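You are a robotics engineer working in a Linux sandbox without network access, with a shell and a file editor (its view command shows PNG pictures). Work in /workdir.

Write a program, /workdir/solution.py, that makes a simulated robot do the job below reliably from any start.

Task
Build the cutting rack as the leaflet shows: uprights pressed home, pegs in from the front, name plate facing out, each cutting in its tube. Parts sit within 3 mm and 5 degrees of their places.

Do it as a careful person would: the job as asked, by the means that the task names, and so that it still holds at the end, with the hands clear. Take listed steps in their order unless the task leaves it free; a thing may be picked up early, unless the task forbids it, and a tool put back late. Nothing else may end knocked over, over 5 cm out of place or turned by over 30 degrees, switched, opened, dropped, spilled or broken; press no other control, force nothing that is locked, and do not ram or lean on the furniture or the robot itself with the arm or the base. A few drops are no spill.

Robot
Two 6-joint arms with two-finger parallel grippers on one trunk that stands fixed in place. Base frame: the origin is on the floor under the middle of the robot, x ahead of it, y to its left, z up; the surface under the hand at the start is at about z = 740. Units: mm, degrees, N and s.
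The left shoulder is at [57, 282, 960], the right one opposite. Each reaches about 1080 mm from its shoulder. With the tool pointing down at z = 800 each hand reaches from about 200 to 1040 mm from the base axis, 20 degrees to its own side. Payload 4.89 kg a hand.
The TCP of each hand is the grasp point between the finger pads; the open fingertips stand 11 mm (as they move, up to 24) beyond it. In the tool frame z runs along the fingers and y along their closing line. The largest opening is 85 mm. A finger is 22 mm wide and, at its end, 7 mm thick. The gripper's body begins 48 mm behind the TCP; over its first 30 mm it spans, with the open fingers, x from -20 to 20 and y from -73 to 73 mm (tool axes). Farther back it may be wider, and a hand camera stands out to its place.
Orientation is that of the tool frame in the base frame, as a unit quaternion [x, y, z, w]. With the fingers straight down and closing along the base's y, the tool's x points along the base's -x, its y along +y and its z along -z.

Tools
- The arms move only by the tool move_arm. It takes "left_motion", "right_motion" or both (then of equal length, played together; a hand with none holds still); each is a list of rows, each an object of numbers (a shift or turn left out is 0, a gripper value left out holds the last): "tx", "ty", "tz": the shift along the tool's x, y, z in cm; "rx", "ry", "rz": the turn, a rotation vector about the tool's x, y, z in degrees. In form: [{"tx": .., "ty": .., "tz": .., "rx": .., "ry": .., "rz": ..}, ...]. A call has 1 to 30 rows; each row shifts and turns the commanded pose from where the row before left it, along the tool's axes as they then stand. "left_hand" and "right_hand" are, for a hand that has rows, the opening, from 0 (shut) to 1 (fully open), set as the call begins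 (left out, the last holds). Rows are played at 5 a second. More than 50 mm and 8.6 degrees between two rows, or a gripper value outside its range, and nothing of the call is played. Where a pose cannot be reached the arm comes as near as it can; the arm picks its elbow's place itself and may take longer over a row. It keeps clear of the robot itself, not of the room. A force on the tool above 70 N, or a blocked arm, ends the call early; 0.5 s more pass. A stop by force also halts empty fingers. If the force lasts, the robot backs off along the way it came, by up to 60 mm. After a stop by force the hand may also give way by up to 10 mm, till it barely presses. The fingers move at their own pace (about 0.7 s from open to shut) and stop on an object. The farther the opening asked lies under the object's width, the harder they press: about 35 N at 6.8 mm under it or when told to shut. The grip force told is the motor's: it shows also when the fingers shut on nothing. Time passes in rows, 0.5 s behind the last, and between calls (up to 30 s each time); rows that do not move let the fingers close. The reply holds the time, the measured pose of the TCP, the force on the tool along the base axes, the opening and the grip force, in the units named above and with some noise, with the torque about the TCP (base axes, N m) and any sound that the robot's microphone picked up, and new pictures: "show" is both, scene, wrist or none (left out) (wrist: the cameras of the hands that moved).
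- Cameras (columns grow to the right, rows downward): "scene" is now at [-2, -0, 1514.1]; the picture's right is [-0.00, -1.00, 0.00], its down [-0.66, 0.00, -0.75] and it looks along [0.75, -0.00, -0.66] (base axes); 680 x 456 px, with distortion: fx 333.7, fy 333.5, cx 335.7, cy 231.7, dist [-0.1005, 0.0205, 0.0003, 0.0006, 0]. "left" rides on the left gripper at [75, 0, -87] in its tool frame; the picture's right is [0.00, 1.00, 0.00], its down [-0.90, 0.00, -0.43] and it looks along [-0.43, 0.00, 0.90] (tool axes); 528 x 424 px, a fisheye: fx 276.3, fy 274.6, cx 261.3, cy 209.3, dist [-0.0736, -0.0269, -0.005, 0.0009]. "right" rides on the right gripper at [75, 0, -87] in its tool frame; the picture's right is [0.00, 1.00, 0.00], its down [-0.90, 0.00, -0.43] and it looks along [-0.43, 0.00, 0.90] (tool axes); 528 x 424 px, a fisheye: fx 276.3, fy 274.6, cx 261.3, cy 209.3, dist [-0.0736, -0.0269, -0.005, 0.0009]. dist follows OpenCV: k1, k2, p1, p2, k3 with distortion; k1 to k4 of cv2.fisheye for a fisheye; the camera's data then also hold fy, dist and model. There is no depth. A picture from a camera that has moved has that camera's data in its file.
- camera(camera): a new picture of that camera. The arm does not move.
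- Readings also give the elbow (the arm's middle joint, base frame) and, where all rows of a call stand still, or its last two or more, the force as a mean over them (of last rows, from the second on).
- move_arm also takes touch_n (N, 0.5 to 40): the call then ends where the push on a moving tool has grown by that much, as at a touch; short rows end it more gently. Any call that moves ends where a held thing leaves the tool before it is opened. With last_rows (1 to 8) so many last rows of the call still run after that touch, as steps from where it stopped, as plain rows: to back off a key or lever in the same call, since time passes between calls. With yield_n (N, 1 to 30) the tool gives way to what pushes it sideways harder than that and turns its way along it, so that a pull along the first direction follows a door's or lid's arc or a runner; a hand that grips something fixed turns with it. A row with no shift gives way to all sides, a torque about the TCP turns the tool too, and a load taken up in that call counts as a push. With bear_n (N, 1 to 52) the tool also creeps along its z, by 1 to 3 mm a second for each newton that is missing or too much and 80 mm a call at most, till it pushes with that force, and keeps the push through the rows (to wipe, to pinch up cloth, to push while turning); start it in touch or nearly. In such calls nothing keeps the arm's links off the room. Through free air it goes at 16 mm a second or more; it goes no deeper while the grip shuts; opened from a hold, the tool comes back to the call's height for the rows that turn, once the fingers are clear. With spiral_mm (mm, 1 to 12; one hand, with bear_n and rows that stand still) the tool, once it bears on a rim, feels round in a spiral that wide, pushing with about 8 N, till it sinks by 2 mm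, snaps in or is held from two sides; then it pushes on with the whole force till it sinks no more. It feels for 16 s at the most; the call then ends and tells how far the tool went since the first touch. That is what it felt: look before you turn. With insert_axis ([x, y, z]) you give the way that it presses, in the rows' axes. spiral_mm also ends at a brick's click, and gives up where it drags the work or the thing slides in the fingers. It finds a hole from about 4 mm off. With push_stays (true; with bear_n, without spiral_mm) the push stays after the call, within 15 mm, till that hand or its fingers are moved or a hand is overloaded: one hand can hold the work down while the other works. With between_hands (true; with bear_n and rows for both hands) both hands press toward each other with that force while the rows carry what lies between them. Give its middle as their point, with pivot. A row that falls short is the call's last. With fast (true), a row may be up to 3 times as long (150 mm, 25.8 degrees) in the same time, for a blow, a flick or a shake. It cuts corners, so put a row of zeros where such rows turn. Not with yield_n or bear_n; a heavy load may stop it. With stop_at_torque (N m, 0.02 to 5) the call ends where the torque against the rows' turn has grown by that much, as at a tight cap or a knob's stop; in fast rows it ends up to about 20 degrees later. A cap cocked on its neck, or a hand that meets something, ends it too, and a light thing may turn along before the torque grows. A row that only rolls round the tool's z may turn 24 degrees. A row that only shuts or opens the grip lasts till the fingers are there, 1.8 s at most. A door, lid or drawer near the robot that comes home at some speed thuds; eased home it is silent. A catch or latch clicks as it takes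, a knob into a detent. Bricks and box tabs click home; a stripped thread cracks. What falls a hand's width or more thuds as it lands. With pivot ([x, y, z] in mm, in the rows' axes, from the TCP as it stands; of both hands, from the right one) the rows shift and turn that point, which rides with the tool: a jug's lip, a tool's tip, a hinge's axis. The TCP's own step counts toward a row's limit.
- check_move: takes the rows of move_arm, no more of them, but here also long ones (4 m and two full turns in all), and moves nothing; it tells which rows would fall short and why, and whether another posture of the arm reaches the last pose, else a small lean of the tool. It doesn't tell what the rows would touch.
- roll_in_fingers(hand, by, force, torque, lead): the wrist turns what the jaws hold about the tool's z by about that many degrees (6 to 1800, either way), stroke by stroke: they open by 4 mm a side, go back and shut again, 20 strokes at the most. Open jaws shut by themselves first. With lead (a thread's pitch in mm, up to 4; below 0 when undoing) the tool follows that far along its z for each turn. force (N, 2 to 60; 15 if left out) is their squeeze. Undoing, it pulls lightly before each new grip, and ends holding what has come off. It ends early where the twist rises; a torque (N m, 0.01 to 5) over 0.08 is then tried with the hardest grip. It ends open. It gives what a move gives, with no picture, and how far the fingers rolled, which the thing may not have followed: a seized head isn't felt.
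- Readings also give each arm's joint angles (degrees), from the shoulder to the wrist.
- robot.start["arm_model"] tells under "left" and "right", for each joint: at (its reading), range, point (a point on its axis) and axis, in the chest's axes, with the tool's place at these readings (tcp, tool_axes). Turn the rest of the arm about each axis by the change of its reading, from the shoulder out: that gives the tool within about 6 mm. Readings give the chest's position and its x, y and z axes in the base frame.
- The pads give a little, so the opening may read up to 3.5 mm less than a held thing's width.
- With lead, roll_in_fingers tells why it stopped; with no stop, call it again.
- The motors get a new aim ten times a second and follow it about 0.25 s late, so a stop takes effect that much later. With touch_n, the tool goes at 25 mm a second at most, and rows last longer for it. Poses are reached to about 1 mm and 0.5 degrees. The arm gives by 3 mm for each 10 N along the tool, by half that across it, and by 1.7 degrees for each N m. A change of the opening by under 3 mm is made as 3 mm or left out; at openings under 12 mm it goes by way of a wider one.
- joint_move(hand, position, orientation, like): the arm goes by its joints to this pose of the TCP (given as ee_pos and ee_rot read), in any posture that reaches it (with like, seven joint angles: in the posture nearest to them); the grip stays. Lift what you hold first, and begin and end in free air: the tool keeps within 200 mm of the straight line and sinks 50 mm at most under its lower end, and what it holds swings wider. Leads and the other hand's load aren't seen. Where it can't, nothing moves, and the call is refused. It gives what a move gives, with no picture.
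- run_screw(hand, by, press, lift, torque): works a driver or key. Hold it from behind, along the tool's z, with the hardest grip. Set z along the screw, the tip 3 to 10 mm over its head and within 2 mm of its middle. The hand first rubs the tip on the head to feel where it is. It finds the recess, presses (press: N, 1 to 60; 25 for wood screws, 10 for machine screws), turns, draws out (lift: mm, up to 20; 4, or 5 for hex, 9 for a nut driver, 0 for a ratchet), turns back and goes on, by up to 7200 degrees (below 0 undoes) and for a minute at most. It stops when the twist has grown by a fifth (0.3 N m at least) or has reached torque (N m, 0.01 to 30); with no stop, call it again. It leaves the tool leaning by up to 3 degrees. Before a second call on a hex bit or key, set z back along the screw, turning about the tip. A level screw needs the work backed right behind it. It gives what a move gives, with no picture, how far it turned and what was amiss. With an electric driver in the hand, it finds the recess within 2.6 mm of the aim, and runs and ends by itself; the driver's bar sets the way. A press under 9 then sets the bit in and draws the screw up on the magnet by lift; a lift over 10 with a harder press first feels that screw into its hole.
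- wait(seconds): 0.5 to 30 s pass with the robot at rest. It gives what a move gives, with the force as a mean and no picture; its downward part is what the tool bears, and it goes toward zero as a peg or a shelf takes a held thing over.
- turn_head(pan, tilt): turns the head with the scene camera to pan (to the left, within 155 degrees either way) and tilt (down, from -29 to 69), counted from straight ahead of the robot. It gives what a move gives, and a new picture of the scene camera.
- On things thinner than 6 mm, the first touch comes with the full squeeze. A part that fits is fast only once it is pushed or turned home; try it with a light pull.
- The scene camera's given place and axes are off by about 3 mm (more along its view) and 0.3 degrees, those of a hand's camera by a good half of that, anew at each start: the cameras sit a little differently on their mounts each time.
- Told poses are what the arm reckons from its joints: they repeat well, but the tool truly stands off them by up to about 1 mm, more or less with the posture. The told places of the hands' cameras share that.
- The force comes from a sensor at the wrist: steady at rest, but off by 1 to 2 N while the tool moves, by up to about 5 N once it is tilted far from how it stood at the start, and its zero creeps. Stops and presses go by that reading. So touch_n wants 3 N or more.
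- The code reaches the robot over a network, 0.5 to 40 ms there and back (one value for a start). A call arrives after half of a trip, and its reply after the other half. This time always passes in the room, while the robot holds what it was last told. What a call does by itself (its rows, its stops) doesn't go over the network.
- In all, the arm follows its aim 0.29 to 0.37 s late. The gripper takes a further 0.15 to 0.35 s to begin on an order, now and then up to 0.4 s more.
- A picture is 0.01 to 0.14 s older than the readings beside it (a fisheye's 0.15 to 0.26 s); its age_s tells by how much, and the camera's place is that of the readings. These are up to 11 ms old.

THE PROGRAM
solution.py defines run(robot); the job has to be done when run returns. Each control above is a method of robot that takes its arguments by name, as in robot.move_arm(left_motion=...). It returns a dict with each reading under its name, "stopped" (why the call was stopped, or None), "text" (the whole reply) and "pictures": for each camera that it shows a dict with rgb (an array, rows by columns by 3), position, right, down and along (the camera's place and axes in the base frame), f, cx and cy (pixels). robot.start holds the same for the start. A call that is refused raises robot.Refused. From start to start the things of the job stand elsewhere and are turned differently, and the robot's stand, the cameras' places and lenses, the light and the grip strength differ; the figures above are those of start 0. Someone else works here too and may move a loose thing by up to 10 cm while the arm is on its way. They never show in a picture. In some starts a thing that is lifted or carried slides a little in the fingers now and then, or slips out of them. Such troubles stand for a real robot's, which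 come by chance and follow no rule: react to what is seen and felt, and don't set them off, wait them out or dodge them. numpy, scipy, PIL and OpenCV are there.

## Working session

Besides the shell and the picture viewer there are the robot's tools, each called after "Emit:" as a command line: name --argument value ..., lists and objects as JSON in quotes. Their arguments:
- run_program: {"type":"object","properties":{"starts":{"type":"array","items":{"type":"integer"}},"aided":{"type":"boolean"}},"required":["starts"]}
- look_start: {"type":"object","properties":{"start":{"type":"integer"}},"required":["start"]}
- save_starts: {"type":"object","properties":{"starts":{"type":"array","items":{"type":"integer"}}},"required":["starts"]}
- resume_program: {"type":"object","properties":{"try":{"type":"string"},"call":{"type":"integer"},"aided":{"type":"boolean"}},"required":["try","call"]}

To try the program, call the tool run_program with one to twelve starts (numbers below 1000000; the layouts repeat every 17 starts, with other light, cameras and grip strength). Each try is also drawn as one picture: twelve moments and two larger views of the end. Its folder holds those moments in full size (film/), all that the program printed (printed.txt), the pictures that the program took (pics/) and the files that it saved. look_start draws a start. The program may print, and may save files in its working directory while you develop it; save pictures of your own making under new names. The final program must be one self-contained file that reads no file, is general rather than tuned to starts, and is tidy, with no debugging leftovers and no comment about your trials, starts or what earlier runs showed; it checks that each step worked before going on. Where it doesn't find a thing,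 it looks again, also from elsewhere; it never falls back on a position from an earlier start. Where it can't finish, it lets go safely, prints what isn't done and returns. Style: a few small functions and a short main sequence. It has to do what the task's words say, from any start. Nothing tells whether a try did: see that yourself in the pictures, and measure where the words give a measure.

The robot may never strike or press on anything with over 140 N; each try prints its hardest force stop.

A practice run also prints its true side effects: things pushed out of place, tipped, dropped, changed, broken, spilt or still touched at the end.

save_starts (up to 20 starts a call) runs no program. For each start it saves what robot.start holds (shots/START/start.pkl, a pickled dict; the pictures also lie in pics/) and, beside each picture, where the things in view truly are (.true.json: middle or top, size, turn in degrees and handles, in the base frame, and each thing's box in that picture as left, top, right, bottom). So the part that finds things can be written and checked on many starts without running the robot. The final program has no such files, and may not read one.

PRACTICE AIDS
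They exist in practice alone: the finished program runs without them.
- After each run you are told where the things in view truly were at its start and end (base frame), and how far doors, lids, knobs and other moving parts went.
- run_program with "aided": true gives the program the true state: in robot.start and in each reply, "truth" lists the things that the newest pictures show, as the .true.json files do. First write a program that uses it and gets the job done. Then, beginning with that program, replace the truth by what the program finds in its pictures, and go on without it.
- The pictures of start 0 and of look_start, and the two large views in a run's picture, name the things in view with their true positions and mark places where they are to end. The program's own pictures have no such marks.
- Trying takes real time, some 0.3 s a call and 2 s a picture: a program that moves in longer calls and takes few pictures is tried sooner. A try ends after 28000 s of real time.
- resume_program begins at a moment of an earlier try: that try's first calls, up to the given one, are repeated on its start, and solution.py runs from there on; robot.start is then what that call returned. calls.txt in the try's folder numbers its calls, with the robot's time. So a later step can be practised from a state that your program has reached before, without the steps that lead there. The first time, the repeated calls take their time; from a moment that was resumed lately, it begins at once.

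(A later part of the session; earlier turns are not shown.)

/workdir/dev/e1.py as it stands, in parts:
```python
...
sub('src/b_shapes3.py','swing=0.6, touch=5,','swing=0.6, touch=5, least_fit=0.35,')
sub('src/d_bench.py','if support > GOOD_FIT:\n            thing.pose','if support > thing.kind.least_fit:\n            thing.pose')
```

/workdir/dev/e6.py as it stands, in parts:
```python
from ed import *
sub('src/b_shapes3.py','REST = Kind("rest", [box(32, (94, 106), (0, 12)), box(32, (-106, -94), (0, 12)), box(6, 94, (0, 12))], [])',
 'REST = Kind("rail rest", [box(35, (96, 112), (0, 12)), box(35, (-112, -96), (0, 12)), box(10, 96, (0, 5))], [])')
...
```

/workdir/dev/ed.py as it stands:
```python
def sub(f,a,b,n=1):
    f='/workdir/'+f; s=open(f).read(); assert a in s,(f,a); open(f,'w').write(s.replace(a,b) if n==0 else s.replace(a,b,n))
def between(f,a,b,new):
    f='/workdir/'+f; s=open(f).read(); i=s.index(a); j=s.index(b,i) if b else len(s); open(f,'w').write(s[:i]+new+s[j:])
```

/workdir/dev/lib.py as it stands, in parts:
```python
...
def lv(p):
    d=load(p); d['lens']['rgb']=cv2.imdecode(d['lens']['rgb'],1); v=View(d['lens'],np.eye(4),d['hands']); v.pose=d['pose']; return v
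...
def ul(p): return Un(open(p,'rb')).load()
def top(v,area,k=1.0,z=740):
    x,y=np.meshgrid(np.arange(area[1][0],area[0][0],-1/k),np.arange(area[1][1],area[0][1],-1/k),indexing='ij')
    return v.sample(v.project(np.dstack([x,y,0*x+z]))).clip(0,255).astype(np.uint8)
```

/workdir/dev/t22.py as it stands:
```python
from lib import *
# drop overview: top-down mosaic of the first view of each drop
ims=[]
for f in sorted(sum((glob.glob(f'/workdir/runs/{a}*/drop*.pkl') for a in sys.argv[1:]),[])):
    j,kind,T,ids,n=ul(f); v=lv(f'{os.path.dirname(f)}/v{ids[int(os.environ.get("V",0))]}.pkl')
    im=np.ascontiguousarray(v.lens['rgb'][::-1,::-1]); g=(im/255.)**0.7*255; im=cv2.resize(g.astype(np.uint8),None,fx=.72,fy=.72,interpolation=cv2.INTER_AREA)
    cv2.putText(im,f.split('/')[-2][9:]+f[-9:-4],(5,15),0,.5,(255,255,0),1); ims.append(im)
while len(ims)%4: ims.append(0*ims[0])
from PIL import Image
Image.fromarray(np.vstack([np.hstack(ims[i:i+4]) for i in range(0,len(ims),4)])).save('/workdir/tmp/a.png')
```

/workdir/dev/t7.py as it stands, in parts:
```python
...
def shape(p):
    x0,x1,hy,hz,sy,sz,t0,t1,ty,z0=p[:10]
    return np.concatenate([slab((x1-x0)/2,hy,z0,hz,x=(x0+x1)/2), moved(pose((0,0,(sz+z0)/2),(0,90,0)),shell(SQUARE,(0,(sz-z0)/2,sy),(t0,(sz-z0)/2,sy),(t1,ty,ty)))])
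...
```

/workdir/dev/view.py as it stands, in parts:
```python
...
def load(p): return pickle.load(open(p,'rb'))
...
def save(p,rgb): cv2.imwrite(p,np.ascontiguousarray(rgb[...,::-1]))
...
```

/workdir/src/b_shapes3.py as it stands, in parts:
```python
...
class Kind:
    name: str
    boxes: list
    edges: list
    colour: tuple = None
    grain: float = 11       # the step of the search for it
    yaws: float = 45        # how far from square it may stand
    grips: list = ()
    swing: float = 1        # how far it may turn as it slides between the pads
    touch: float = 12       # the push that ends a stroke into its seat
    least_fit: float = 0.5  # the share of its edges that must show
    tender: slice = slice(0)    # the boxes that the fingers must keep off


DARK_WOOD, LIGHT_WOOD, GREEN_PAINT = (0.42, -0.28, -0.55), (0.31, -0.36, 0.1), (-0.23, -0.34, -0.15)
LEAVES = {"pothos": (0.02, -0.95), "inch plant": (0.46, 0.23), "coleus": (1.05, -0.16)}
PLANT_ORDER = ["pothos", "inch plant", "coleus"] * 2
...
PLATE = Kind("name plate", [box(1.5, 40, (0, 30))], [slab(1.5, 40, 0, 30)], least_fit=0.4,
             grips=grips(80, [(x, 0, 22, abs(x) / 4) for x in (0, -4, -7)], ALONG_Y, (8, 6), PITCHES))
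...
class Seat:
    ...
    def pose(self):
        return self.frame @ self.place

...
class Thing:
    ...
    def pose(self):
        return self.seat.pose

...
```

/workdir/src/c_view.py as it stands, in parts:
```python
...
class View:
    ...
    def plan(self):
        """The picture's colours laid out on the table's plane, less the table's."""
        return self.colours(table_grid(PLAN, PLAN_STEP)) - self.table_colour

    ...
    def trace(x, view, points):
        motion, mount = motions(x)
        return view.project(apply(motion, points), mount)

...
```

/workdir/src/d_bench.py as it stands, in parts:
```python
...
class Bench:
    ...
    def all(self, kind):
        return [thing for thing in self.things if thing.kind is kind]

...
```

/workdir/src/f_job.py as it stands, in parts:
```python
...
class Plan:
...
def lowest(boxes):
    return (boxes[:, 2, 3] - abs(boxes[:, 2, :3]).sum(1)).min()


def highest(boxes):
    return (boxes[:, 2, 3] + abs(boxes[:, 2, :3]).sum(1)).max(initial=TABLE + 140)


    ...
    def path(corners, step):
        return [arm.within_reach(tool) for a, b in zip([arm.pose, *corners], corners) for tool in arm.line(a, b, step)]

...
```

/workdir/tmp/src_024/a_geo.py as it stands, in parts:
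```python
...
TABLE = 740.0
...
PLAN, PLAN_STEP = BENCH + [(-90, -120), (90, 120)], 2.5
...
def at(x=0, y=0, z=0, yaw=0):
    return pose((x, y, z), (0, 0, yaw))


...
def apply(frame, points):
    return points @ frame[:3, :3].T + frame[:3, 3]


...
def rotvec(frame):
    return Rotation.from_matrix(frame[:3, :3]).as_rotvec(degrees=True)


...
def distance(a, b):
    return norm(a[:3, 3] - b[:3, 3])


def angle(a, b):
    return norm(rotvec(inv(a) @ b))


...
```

```bash
cd /workdir; for f in runs/0*/log.txt; do r=$(basename $(dirname $f)); case $r in 026*|027*|028*|032*|033*|034*|01*|00*) continue;; esac; grep 'TROUBLE' $f | grep -v 'not to be found\|no way' | head -3 | sed "s/^/$r /" | cut -c1-120; done; grep -h -B3 -A3 'left the tool' runs/024_start17/log.txt runs/024_start19/log.txt | cut -c1-150
```

```text
021_start10 [202|312] TROUBLE in place : the peg does not go in
021_start10 [249|366] TROUBLE in place : the peg does not go in
021_start10 [300|435] TROUBLE in place : the peg does not go in
021_start11 [188|316] TROUBLE in locate : the peg is not where it was
021_start11 [256|410] TROUBLE in place : the peg does not go in
021_start12 [544|901] TROUBLE in locate : the base is not where it was
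021_start13 [228|366] TROUBLE in travel : a move ended early: stopped in row 24 (right hand): the force on the tool pass
021_start13 [496|798] TROUBLE in place : the cutting is not seen in its place
021_start13 [510|827] TROUBLE in pick : the cutting has been moved
021_start14 [59|109] TROUBLE in check_hold : the upright has moved in the fingers
021_start14 [62|111] TROUBLE in check_hold : the upright has moved in the fingers
021_start8 [126|217] TROUBLE in locate : the base is not where it was
021_start8 [126|217] TROUBLE in travel : there is no free way for the hand
021_start8 [144|243] TROUBLE in check_hold : the green rail is not in the fingers
021_start9 [221|361] TROUBLE in place : the peg does not go in
023_start10 [188|326] TROUBLE in pick : the fingers met something by the peg
023_start10 [207|364] TROUBLE in pick : the fingers met something by the peg
023_start10 [226|403] TROUBLE in pick : the fingers met something by the peg
023_start16 [322|545] TROUBLE in check_hold : the tube has moved in the fingers
024_start17 [151|271] TROUBLE in travel : a move ended early: stopped in row 19 (left hand): the held thing left the too
024_start18 [178|325] TROUBLE in travel : a move ended early: stopped in row 26 (left hand): the held thing left the too
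024_start21 [258|422] TROUBLE in place : the peg does not go in
024_start21 [292|476] TROUBLE in pick : the peg is not where it was
024_start23 [158|279] TROUBLE in check_hold : the green rail has moved in the fingers
024_start23 [739|1294] TROUBLE in place : the cutting is not seen in its place
024_start24 [528|852] TROUBLE in place : the base is not where it was
024_start24 [602|969] TROUBLE in place : the base is not where it was
024_start25 [237|407] TROUBLE in pick : the peg is not where it was
024_start25 [309|520] TROUBLE in place : the name plate is not seen in its place
024_start27 [589|1010] TROUBLE in place : the cutting is not seen in its place
024_start27 [639|1093] TROUBLE in place : the cutting is not seen in its place
024_start31 [207|336] TROUBLE in travel : a move ended early: stopped in row 6 (left hand): the held thing left the tool
024_start31 [267|430] TROUBLE in travel : a move ended early: stopped in row 15 (right hand): the held thing left the to
024_start31 [277|453] TROUBLE in recover : the name plate is lost
031_start119 [157|267] TROUBLE in pick : the green rail does not come up with the hand
031_start128 [193|322] TROUBLE in check_hold : the green rail is not in the fingers
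031_start135 [131|229] TROUBLE in travel : a move ended early: stopped in row 7 (right hand): the held thing left the to
035_start119 [241|356] TROUBLE in place : the green rail is not seen in its place
035_start128 [184|285] TROUBLE in place : the dark rail is not seen in its place
[150|266]   fit60 v150 green rail HELD sup 0.93 d 0.2 0.7 -0.5 / -0.04 9.18 0.16
[150|266]   fit61 v150 green rail HELD sup 0.92 d 0.1 0.0 -0.0 / -0.03 0.02 0.00
[150|266] PLACE green rail [850.8  55.9 834. ]
[151|271]   !! stopped in row 19 (left hand): the held thing left the tool; the commanded pose is now the measured one | []
[151|271]   l move err [ 0.1 -0.4 15.4] 0.3deg F [0.0, -0.9, 0.1] 41.5 stopped in row 19 
[151|271] TROUBLE in travel : a move ended early: stopped in row 19 (left hand): the held thing left the tool; the commanded pose is now the measured 
[151|271] RECOVER green rail
[152|272]   l grip 66.0 -> 66.8 0.0 F [0.1, -0.9, 0.1] 
[156|279]   fit62 v156 base sup 0.74 d 0.4 -0.3 0.0 / 0.00 0.00 0.08  at 846.2 55.7 -2.40
--
[560|953]   fit338 v560 cutting sup 0.63 d 0.5 -0.1 0.1 / 0.03 0.15 0.01
[562|955]   r grip 26.3 -> 26.8 0.5 F [0.3, -0.4, -1.2] 
[566|959]   r grip 30.3 -> 30.8 0.0 F [0.4, -0.6, -1.3] 
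[567|961]   !! stopped in row 1 (right hand): the held thing left the tool; the commanded pose is now the measured one | []
[567|961]   r grip 25.6 -> 26.4 2.6 F [0.4, -0.6, -1.3] stopped in row 1 (right hand): the held thing left the tool; the commanded pose is now the mea
[571|969]   r move touch_n=25 err [0.  0.  0.7] 0.0deg F [0.0, -0.6, -2.0] 25.6 
[573|970]   fit339 v573 cutting HELD sup 0.52 d -0.0 -0.0 -0.0 / 0.00 0.00 -0.00
[573|970]   fit340 v573 cutting HELD sup 0.52 d -0.0 -0.0 -0.0 / 0.00 0.00 -0.00
```

```bash
cd /workdir/dev; export OMP_NUM_THREADS=1 OPENBLAS_NUM_THREADS=1; python3 t22.py 026 027
```

```text
(no output)
```

View /workdir/tmp/a.png

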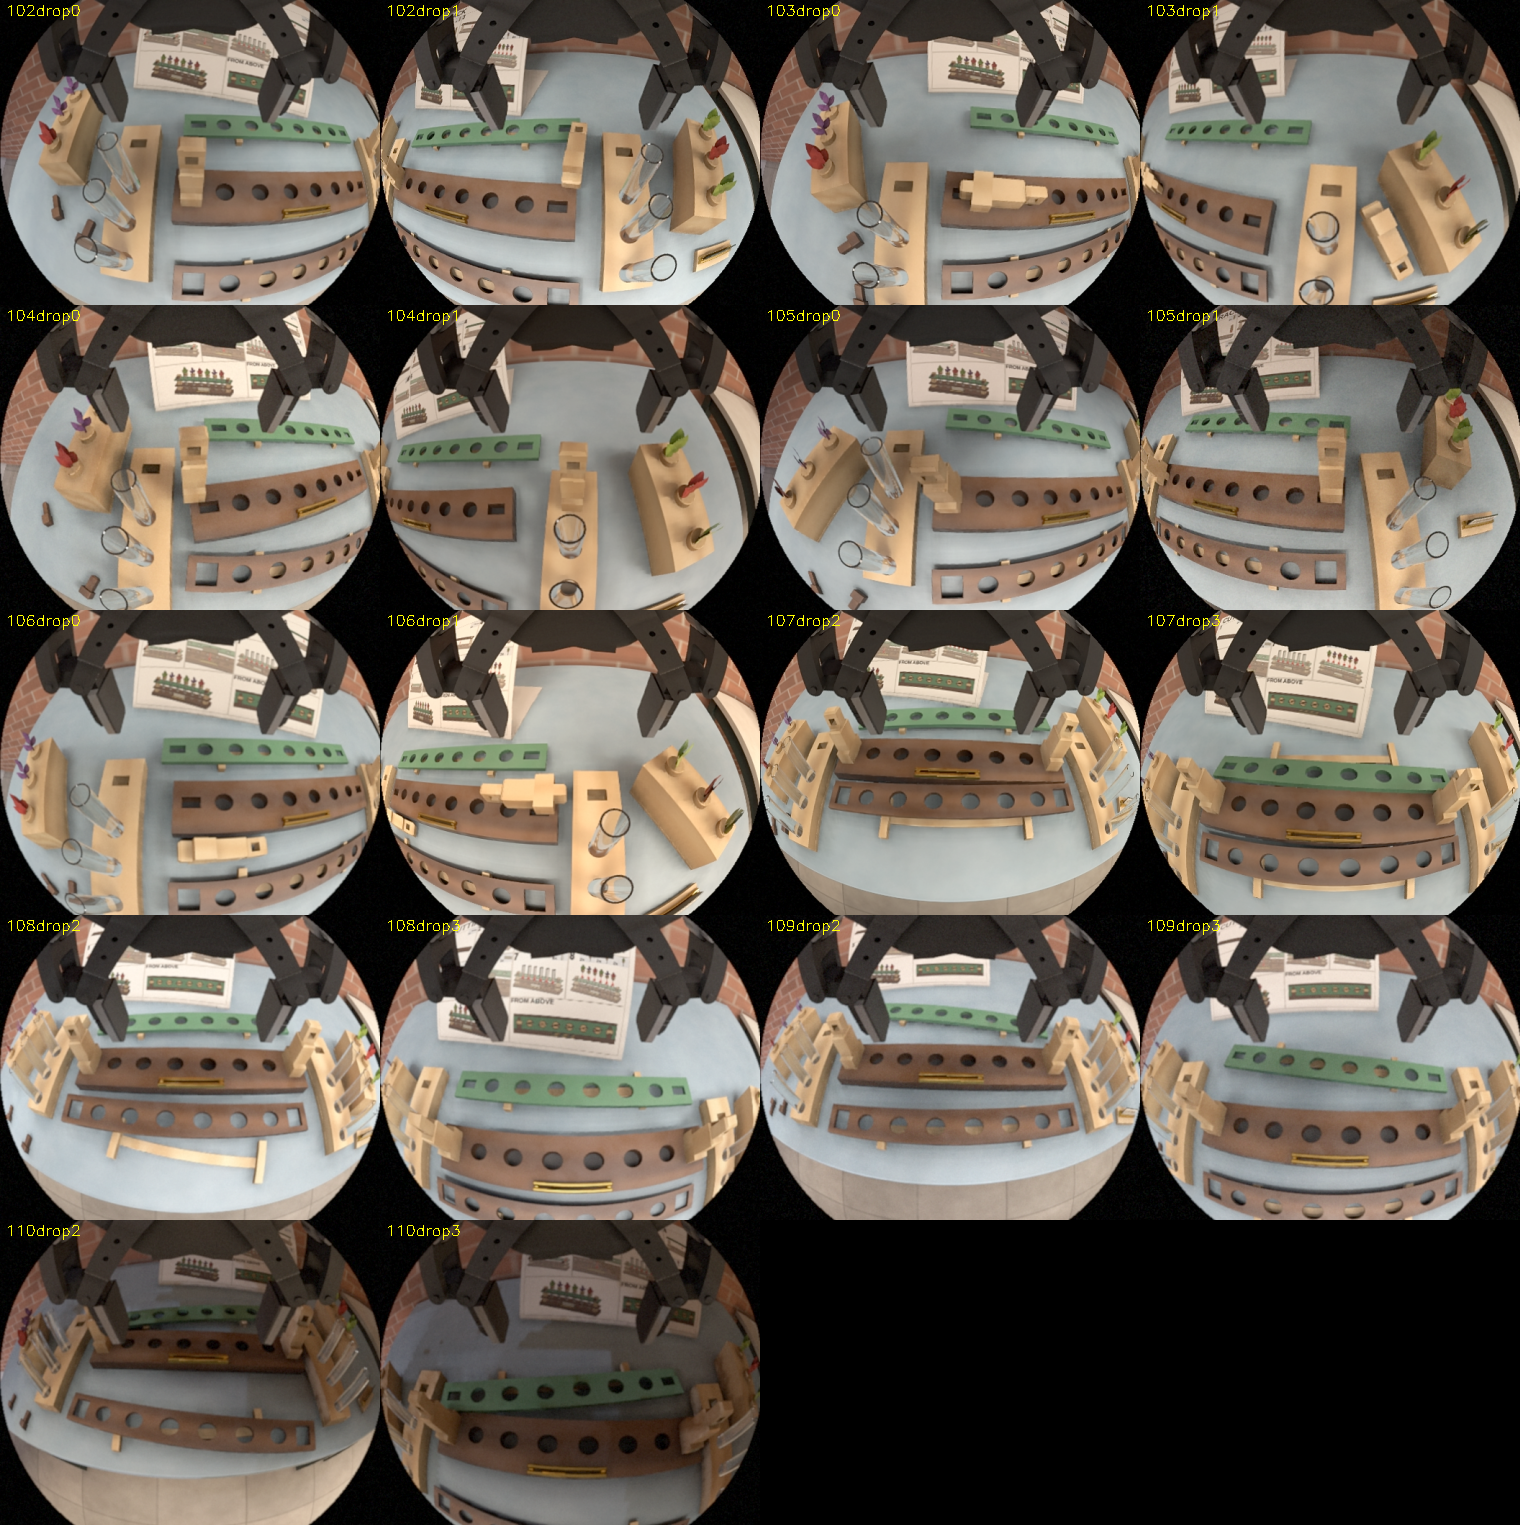

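View /workdir/tmp/a.png

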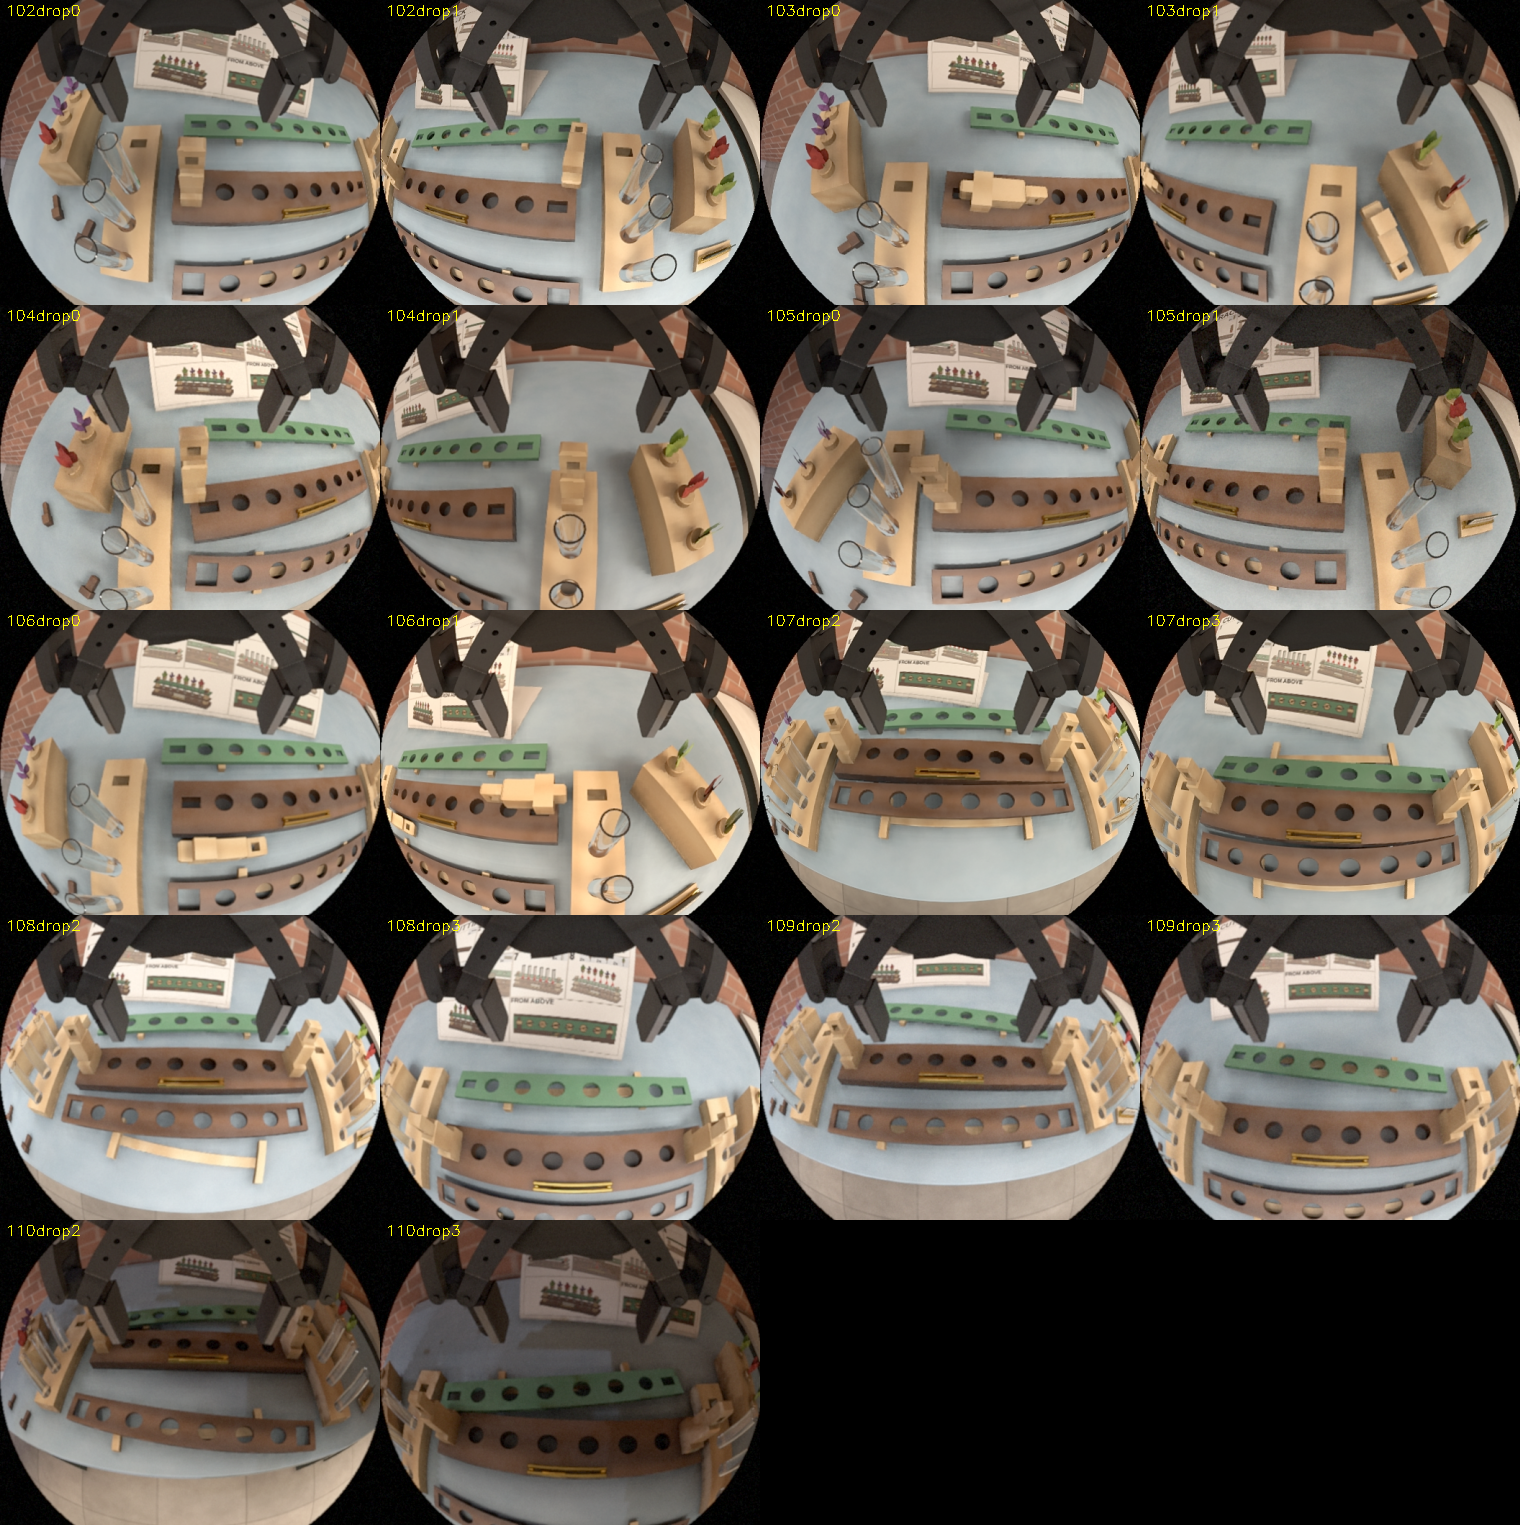

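```bash
cd /workdir/dev; sed -i 's/^DEBUG=\[\]$//' t25.py; echo "DEBUG=[]" >> lib.py; export OMP_NUM_THREADS=1 OPENBLAS_NUM_THREADS=1; time python3 -W ignore t25.py 026 027 028 2>&1 | tail -32
```

```text
102drop0 uprig False 6s mid [724. 230. 893.] up [-0. -0.  1.] | 1:0.44/0.87/-14.2 3:0.42/0.87/-14.3 2:0.42/0.72/-14.8
102drop1 uprig True 7s mid [ 930. -145.  770.] up [ 1.   -0.   -0.03] | 0:0.85/0.86/0.2 5:0.67/0.61/2.7 1:0.79/0.51/-10.3
103drop0 uprig True 7s mid [824. 180. 778.] up [0. 1. 0.] | 1:0.65/0.82/0.3 6:0.63/0.82/0.2 8:0.62/0.49/-6.9
103drop1 uprig True 6s mid [ 772. -294.  761.] up [-0.98  0.01 -0.2 ] | 0:0.78/0.74/-0.3 1:0.75/0.74/-0.4 4:0.70/0.47/-2.7
104drop0 uprig True 6s mid [860. 203. 825.] up [-0. -0.  1.] | 0:0.78/0.86/0.6 1:0.74/0.86/0.6 5:0.69/0.86/0.6
104drop1 uprig False 7s mid [ 773. -274.  894.] up [ 0.17 -0.    0.99] | 0:0.44/0.83/-15.4 11:0.38/0.83/-15.4 2:0.40/0.52/-16.4
105drop0 uprig False 7s mid [658. 185. 895.] up [0.17 0.01 0.99] | 0:0.42/0.82/-9.0 6:0.37/0.58/-7.9 3:0.38/0.38/-7.8
105drop1 uprig True 7s mid [ 776. -172.  825.] up [-0. -0.  1.] | 0:0.69/0.82/0.6 8:0.57/0.64/-2.4 1:0.64/0.58/0.2
106drop0 uprig True 7s mid [717. 217. 760.] up [-0.98  0.05 -0.18] | 0:0.77/0.68/-0.7 2:0.72/0.54/-3.0 1:0.72/0.49/-1.0
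106drop1 uprig True 7s mid [801. -66. 778.] up [ 0.01 -1.    0.01] | 1:0.70/0.77/0.2 9:0.66/0.40/-22.2 3:0.68/0.35/-15.2
107drop2 dark  True 8s mid [699. 183. 756.] up [0. 0. 1.] | 7:0.59/0.67/-12.7 0:0.65/0.59/-0.2 11:0.55/0.62/5.5
107drop3 green True 6s mid [834. 128. 763.] up [ 0.22 -0.01 -0.97] | 1:0.71/0.87/-3.0 9:0.59/0.68/-23.5 2:0.68/0.50/-2.8
108drop2 dark  True 7s mid [789.  78. 753.] up [ 0.07  0.02 -1.  ] | 4:0.55/0.72/-0.2 0:0.66/0.53/-2.7 1:0.59/0.43/-7.7
108drop3 green True 6s mid [989.  95. 756.] up [ 0. -0. -1.] | 2:0.76/0.98/-0.1 8:0.67/0.65/0.2 5:0.73/0.56/0.4
109drop2 dark  True 7s mid [680. 121. 764.] up [-0.16  0.04 -0.99] | 2:0.61/0.58/-1.9 5:0.58/0.56/0.8 6:0.56/0.55/-1.8
109drop3 green True 7s mid [903. 118. 758.] up [ 0.01 -0.   -1.  ] | 1:0.68/0.79/1.9 3:0.62/0.48/1.4 7:0.54/0.49/-4.1
110drop2 dark  True 4s mid [712. -26. 759.] up [ 0.13  0.02 -0.99] | 4:0.44/0.57/-1.6 1:0.51/0.51/-1.9 0:0.53/0.36/-7.3
110drop3 green False 3s mid [ 552.  521. 1041.] up [-0.09  0.33  0.94] | 2:0.00/0.42/14.1 0:0.00/0.00/-14.5 1:0.00/0.00/-8.4
111drop4 peg False 5s mid [662. 223. 923.] up [0.18 0.   0.98] | 5:0.07/0.42/2.5 1:0.08/0.41/-1.0 7:0.07/0.40/-3.4
111drop5 peg True 5s mid [710.  76. 752.] up [0.1  0.02 0.99] | 3:0.80/0.81/-1.0 6:0.76/0.81/-0.9 1:0.82/0.77/-0.3
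111drop6 name  True 4s mid [ 759. -593.  784.] up [ 0.15 -0.94 -0.31] | 0:0.59/0.54/76.5 3:0.54/0.50/79.2 2:0.56/0.45/37.8
113drop4 peg True 4s mid [699. 288. 747.] up [-0.26 -0.05 -0.97] | 3:0.75/0.84/-2.4 0:0.82/0.75/-1.1 1:0.80/0.75/-1.2
113drop5 peg True 5s mid [757. 380. 748.] up [-0.21  0.04 -0.98] | 5:0.78/0.85/-0.1 3:0.81/0.79/-1.5 6:0.77/0.81/-1.0
113drop6 name  False 4s mid [ 613. -294.  928.] up [ 0.01 -0.    1.  ] | 3:0.72/0.25/-0.7 9:0.72/0.23/-1.0 1:0.72/0.23/-0.0
114drop4 peg True 4s mid [680. 213. 748.] up [-0.13 -0.99  0.02] | 0:0.63/0.90/-1.0 2:0.61/0.73/-1.3 1:0.62/0.69/-1.0
114drop5 peg True 4s mid [656. 476. 748.] up [-0.17 -0.01 -0.98] | 5:0.55/0.88/-0.4 8:0.52/0.89/-0.7 1:0.60/0.70/-1.6
114drop6 name  False 4s mid [ 595. -192.  927.] up [ 0.   -0.01  1.  ] | 7:0.78/0.36/0.1 0:0.79/0.29/10.5 2:0.78/0.26/1.1
116drop4 peg True 4s mid [596. 444. 750.] up [-0.13  0.99  0.05] | 3:0.62/0.79/-0.2 0:0.65/0.64/-2.2 4:0.62/0.61/-2.2
116drop6 name  False 4s mid [532. -64. 928.] up [ 0.   -0.01  1.  ] | 9:0.80/0.26/4.2 10:0.80/0.24/11.8 6:0.80/0.22/0.4
real	1m24.835s
user	2m41.092s
sys	0m3.613s
```

View /workdir/tmp/a.png

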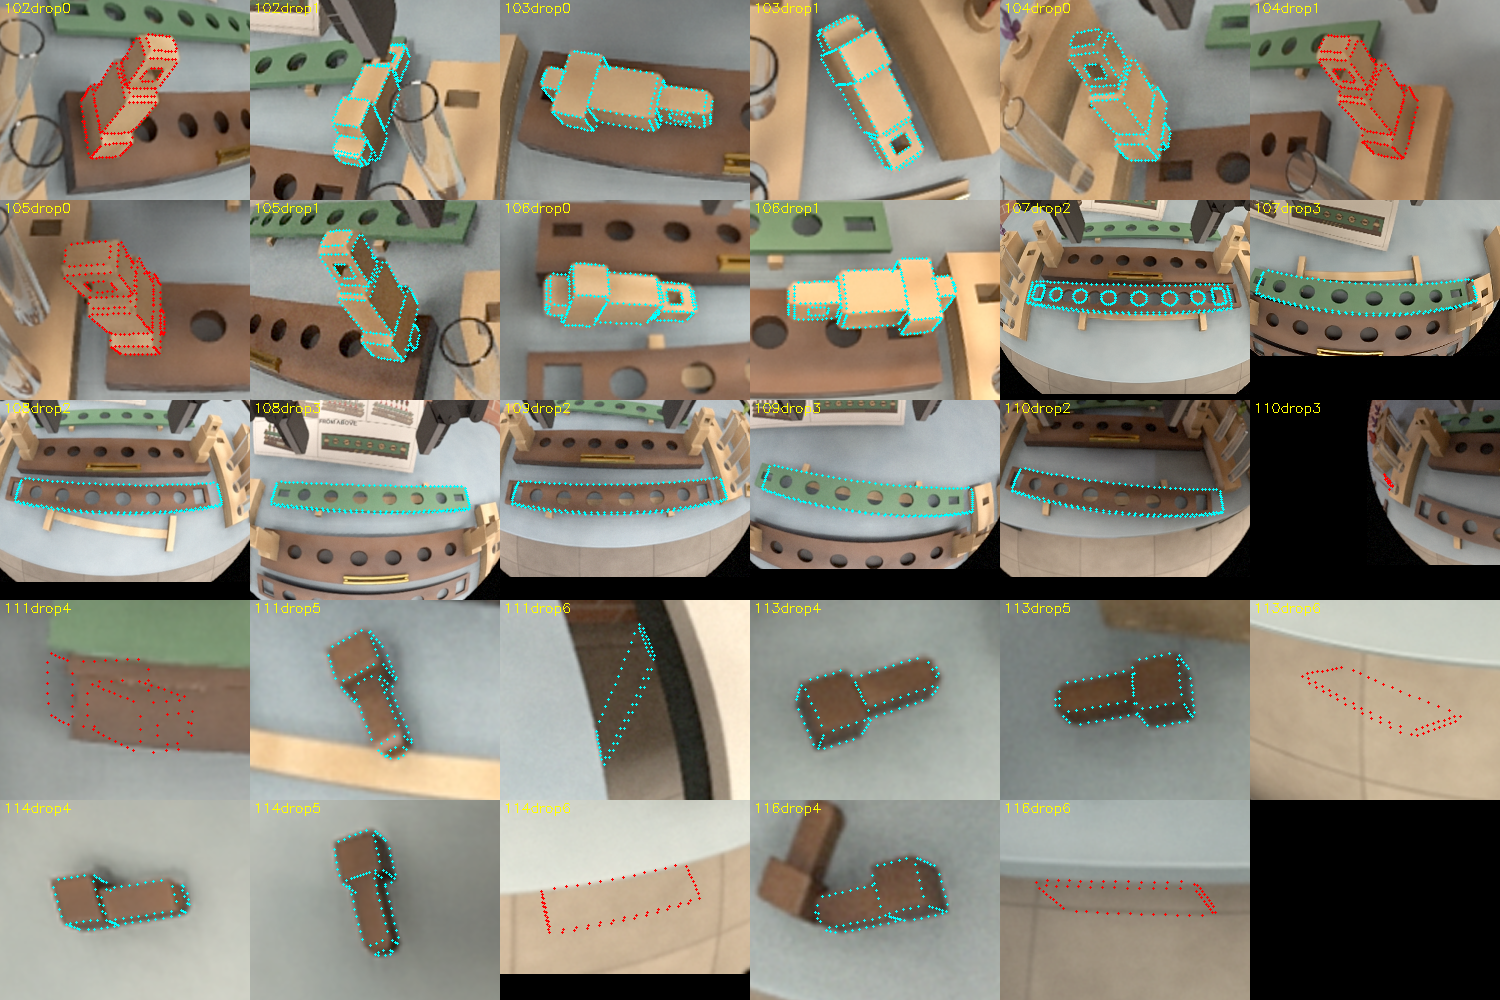

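```bash
cd /workdir/dev; export OMP_NUM_THREADS=1 OPENBLAS_NUM_THREADS=1; ls ../runs/024_start31/v27*.pkl; cat > t26.py <<'EOF'
from lib import *
ims=[]
def show(v,c,col,j=None):
    area=np.array([c[:2]-150,c[:2]+150]); im=top(v,area,1.0); im=((im/255.)**.7*255).astype(np.uint8)
    a=((area[0]-PLAN[0])/PLAN_STEP).astype(int); pl=np.pad(v.plan,((200,200),(200,200),(0,0)))[a[0]+200:a[0]+320,a[1]+200:a[1]+320][::-1,::-1]
    return im,pl
for f,vi in (('028_start113/drop6',0),('028_start116/drop6',0),('028_start111/drop4',0),('028_start111/drop4',1),('027_start110/drop3',0)):
    j,kind,T,ids,n=ul(f'/workdir/runs/{f}.pkl'); v=lv(f'/workdir/runs/{f.split("/")[0]}/v{ids[vi]}.pkl')
    c=T[:3,3]+(0,-60,0)*np.array(f.endswith('113/drop6')); im,pl=show(v,c,0); ims.append(im); pickle.dump(pl,open(f'/tmp/pl{len(ims)}.pkl','wb'))
v=lv('/workdir/runs/024_start31/v277.pkl'); ims.append(cv2.resize(v.lens['rgb'][::-1,::-1],(374,300)))
from PIL import Image
Image.fromarray(np.hstack(ims)).save('/workdir/tmp/a.png')
EOF
python3 -W ignore t26.py; grep -o 'locking peg middle[^;]*' ../runs/028_start111/*.txt | tail -3; grep 'INJ' ../runs/028_start111/log.txt
```

```text
../runs/024_start31/v273.pkl
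../runs/024_start31/v277.pkl
[180|325] INJECTED DROP peg 19 25 773.6 222.0 873.6 / -0.12 0.09 -5.97
[233|403] INJECTED DROP peg 18 36 726.2 74.7 905.7 / -0.17 -0.11 -4.15
[267|460] INJECTED DROP name plate 0 37 771.4 -393.1 792.0 / -0.08 -0.12 9.60
```

View /workdir/tmp/a.png

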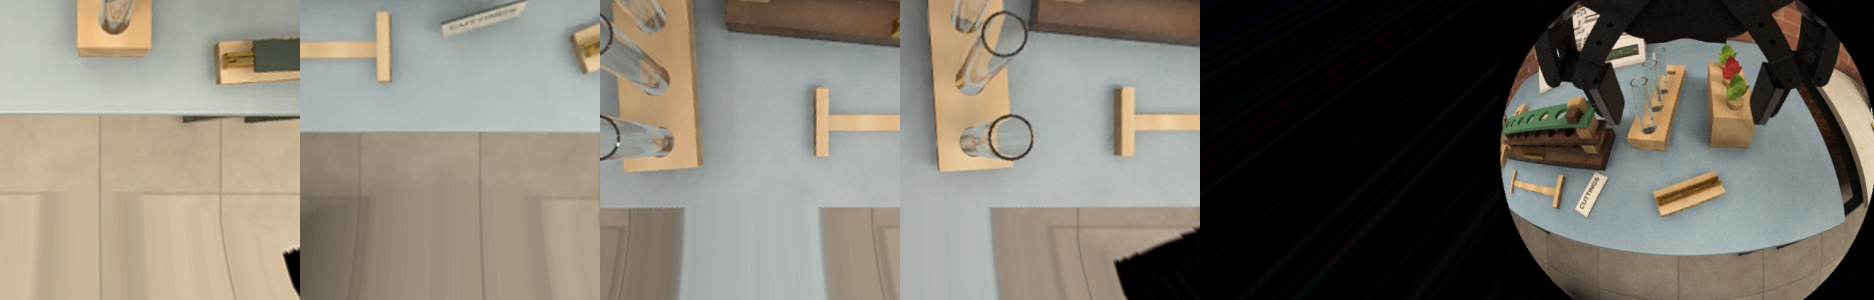

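```bash
cd /workdir/dev; export OMP_NUM_THREADS=1 OPENBLAS_NUM_THREADS=1; python3 - <<'EOF'
import pickle,numpy as np
np.set_printoptions(precision=2,suppress=True)
p=pickle.load(open('/tmp/pl1.pkl','rb')); print('back',np.nanmedian(p[18:27,104:118].reshape(-1,3),0),'floor',np.nanmedian(p[55:70,30:80].reshape(-1,3),0))
p=pickle.load(open('/tmp/pl2.pkl','rb')); print('front',p[4:12,62:66].mean(1))
from ed import *
sub('dev/t25.py',"    p=Thing(kind","    L=[l for l in open(os.path.dirname(f)+'/log.txt') if 'INJECTED' in l and int(l[1:].split('|')[0])<n][-1].split(); T=pose([*map(float,L[-7:-4])],[*map(float,L[-3:])])\n    p=Thing(kind")
sub('dev/t25.py',"trace(p,vs,apply(T,kind.middle))","trace(p,vs,T)")
C='src/c_view.py'
between(C,'    def evidence(','    def paint(','''    def evidence(self, colours, things):
        """How much more the plan has one of the colours than that of the known things, and their tops."""
        known = np.full((*self.plan.shape[:2], 4), (0, 0, 0, TABLE))
        for thing in sorted(things, key=lambda thing: highest(thing.boxes)):
            for part in thing.boxes if thing.kind.colour else ():
                self.paint(known, part, (*thing.kind.colour, highest(part[None])))
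        bare = cv2.erode(np.uint8(norm(self.plan[..., :2], axis=2) < 0.07), np.ones((5, 5)))
        table = cv2.fillConvexPoly(np.zeros_like(bare), cv2.convexHull(np.argwhere(bare)[:, ::-1].copy()), 1)
        *own, usual = (norm((self.plan - other) * (1, 1, 0.3), axis=2) for other in (*colours, known[..., :3]))
        contrast = 2 * (usual - np.min(own, axis=0)) / (usual + np.min(own, axis=0))
        return np.nan_to_num(contrast).clip(-1, 1) * table, known[..., 3]

''')
sub(C,'def tumbles(kind, views, things, near):','def tumbles(kind, views, things, last):')
sub(C,'''where a part near a point would explain its colour in the views; best first."""
    rng, maps = np.random.default_rng(0), [view.evidence(kind.colour, things) for view in views]''','''where a part that fell from its last pose would explain the views; best first."""
    colours = PLATE_FACES if kind is PLATE else [kind.colour]
    rng, maps = np.random.default_rng(0), [view.evidence(colours, things) for view in views]''')
sub(C,'(*near[:2] - 150, TABLE), (*near[:2] + 150, TABLE + 110)','(*last[:2, 3] - 150, TABLE), (*last[:2, 3] + 150, TABLE + 110)')
between(C,'        place = pose(spot, rotvec(turn))','            given.append','''        place = pose(spot, rotvec(turn)) @ at(*-kind.middle)
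        place = min((place @ twin for twin in kind.twins), key=lambda twin: angle(twin, last))
        if all(angle(place, other) > 20 or distance(place, other) > 15 for other in given):
''')
B='src/b_shapes3.py'
sub(B,'(0.15, -0.17, -0.3), least_fit','least_fit')
sub(B,'LEAVES = {','PLATE_FACES = (0.14, -0.18, 0.05), (-0.05, -0.16, -0.85)\nLEAVES = {')
D='src/d_bench.py'
sub(D,'def trace(self, part, views, near):','def trace(self, part, views, last):')
sub(D,'others, near), 12)','others, last), 12)')
sub(D,'np.array((2, 2, 2, *turn))','np.array((*2 + kind.half_size / 40, *turn))')
sub(D,'if support > kind.least_fit and abs(gap) < 3:','if support > 0.6 and score > 0.2 and gap < 3 and lowest(part.boxes) > TABLE - 3:')
EOF
python3 -W ignore t25.py 026 027 028 2>&1 | tail -29 | cut -c1-135
```

```text
back [-0.06 -0.15 -0.99] floor [ 0.19 -0.16 -0.  ]
front [[-0.01  0.   -0.42]
 [-0.    0.   -0.44]
 [-0.01 -0.03 -0.6 ]
 [ 0.05 -0.13 -0.61]
 [ 0.11 -0.1   0.04]
 [ 0.11 -0.11 -0.02]
 [ 0.11 -0.13 -0.13]
 [ 0.12 -0.11  0.05]]
102drop0 uprig True 7s mid [859. 231. 810.] up [-0. -0.  1.] | 0:0.47/0.87/-14.2 1:0.45/0.87/-14.2 6:0.39/0.87/-14.2
102drop1 uprig True 4s mid [ 930. -145.  770.] up [-1.    0.   -0.03] | 0:0.87/0.86/0.2 1:0.86/0.59/-2.3 2:0.82/0.50/-15.8
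103drop0 uprig True 7s mid [824. 180. 778.] up [0.   1.   0.01] | 1:0.65/0.82/0.1 4:0.64/0.82/0.2 2:0.64/0.55/-2.6
103drop1 uprig True 6s mid [ 772. -294.  761.] up [ 0.98 -0.01 -0.2 ] | 0:0.71/0.74/-0.4 1:0.68/0.74/-0.5 2:0.67/0.48/-2.5
104drop0 uprig True 7s mid [860. 203. 825.] up [-0. -0.  1.] | 0:0.78/0.86/0.6 2:0.72/0.86/0.6 7:0.68/0.51/0.3
104drop1 uprig True 7s mid [ 901. -275.  815.] up [ 0. -0.  1.] | 0:0.44/0.83/-15.4 6:0.39/0.57/-16.2 1:0.41/0.54/-14.7
105drop0 uprig True 7s mid [775. 197. 817.] up [ 0.15 -0.22  0.96] | 0:0.42/0.82/-9.0 1:0.39/0.82/-9.0 6:0.36/0.44/-7.6
105drop1 uprig True 8s mid [ 776. -172.  825.] up [-0. -0.  1.] | 0:0.68/0.82/0.6 4:0.59/0.82/0.6 6:0.58/0.82/0.6
106drop0 uprig True 6s mid [717. 217. 760.] up [-0.98  0.05 -0.18] | 0:0.76/0.67/-0.7 1:0.71/0.68/-0.7 2:0.68/0.50/-1.7
106drop1 uprig True 7s mid [801. -66. 778.] up [ 0.01 -1.    0.  ] | 2:0.67/0.77/0.2 0:0.72/0.33/-6.8 7:0.65/0.36/-9.6
107drop2 dark  False 8s mid [695. 159. 859.] up [-0.01 -0.    1.  ] | 0:0.76/0.59/-0.5 4:0.60/0.54/-10.1 1:0.65/0.51/-4.6
107drop3 green True 7s mid [833. 102. 763.] up [-0.23  0.02  0.97] | 5:0.59/0.75/-19.2 2:0.62/0.52/-2.9 3:0.61/0.50/-0.3
108drop2 dark  False 7s mid [805.  95. 914.] up [0.01 0.   1.  ] | 0:0.69/0.45/-3.1 1:0.57/0.45/-14.8 8:0.48/0.45/2.5
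108drop3 green True 7s mid [989.  94. 756.] up [-0.01  0.    1.  ] | 4:0.75/0.98/-0.4 1:0.77/0.50/-8.1 3:0.76/0.42/-8.5
109drop2 dark  True 7s mid [683. 142. 756.] up [-0.04 -0.    1.  ] | 8:0.54/0.88/-1.4 1:0.62/0.54/-1.8 3:0.57/0.52/-0.4
109drop3 green True 7s mid [908. 142. 756.] up [-0.01  0.    1.  ] | 5:0.64/0.95/-0.3 1:0.68/0.57/0.5 3:0.66/0.54/0.3
110drop2 dark  False 8s mid [742.  -3. 914.] up [-0.01 -0.    1.  ] | 0:0.48/0.34/-12.6 6:0.29/0.42/-13.6 8:0.29/0.40/-17.4
110drop3 green False 7s mid [942. -11. 919.] up [-0.  0.  1.] | 4:0.54/0.38/-19.6 3:0.55/0.37/-3.7 2:0.55/0.37/-2.7
111drop4 peg False 4s mid [780. 221. 883.] up [-0. -0.  1.] | 6:0.26/0.49/-11.4 3:0.26/0.48/-10.2 10:0.25/0.47/-15.5
111drop5 peg True 4s mid [710.  76. 751.] up [0.07 0.01 1.  ] | 5:0.76/0.83/-1.6 6:0.76/0.81/-0.9 2:0.80/0.78/-1.0
111drop6 name  True 4s mid [ 770. -394.  773.] up [0.11 0.   0.99] | 0:0.54/0.73/-2.2 8:0.41/0.62/-10.6 2:0.46/0.59/-9.4
113drop4 peg True 4s mid [699. 288. 747.] up [-0.25 -0.05 -0.97] | 1:0.79/0.84/-2.2 0:0.81/0.75/-1.1 2:0.75/0.76/-0.8
113drop5 peg True 4s mid [757. 380. 748.] up [-0.21  0.04 -0.98] | 4:0.82/0.83/-0.6 6:0.79/0.81/-0.9 7:0.79/0.80/-1.5
113drop6 name  True 4s mid [ 701. -484.  764.] up [0.99 0.08 0.09] | 1:0.76/0.67/-0.7 10:0.54/0.50/-7.7 2:0.69/0.39/-4.7
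114drop4 peg True 4s mid [680. 213. 748.] up [-0.13 -0.99  0.02] | 0:0.68/0.90/-1.0 2:0.61/0.72/-1.3 1:0.63/0.69/-0.9
114drop5 peg True 4s mid [656. 476. 747.] up [-0.18 -0.01 -0.98] | 2:0.63/0.88/-0.5 5:0.57/0.87/-0.5 3:0.62/0.79/0.4
114drop6 name  False 4s mid [ 722. -191.  920.] up [0. 0. 1.] | 1:0.59/0.43/-9.2 5:0.54/0.45/-7.9 8:0.52/0.43/-12.3
116drop4 peg True 4s mid [597. 445. 748.] up [-0.1   0.99  0.03] | 1:0.58/0.77/-1.3 4:0.55/0.72/-1.0 0:0.61/0.65/-2.6
116drop6 name  True 4s mid [ 796. -168.  818.] up [-0.03 -0.    1.  ] | 0:0.61/0.60/-14.3 2:0.61/0.59/-11.4 1:0.61/0.58/-15.5
```

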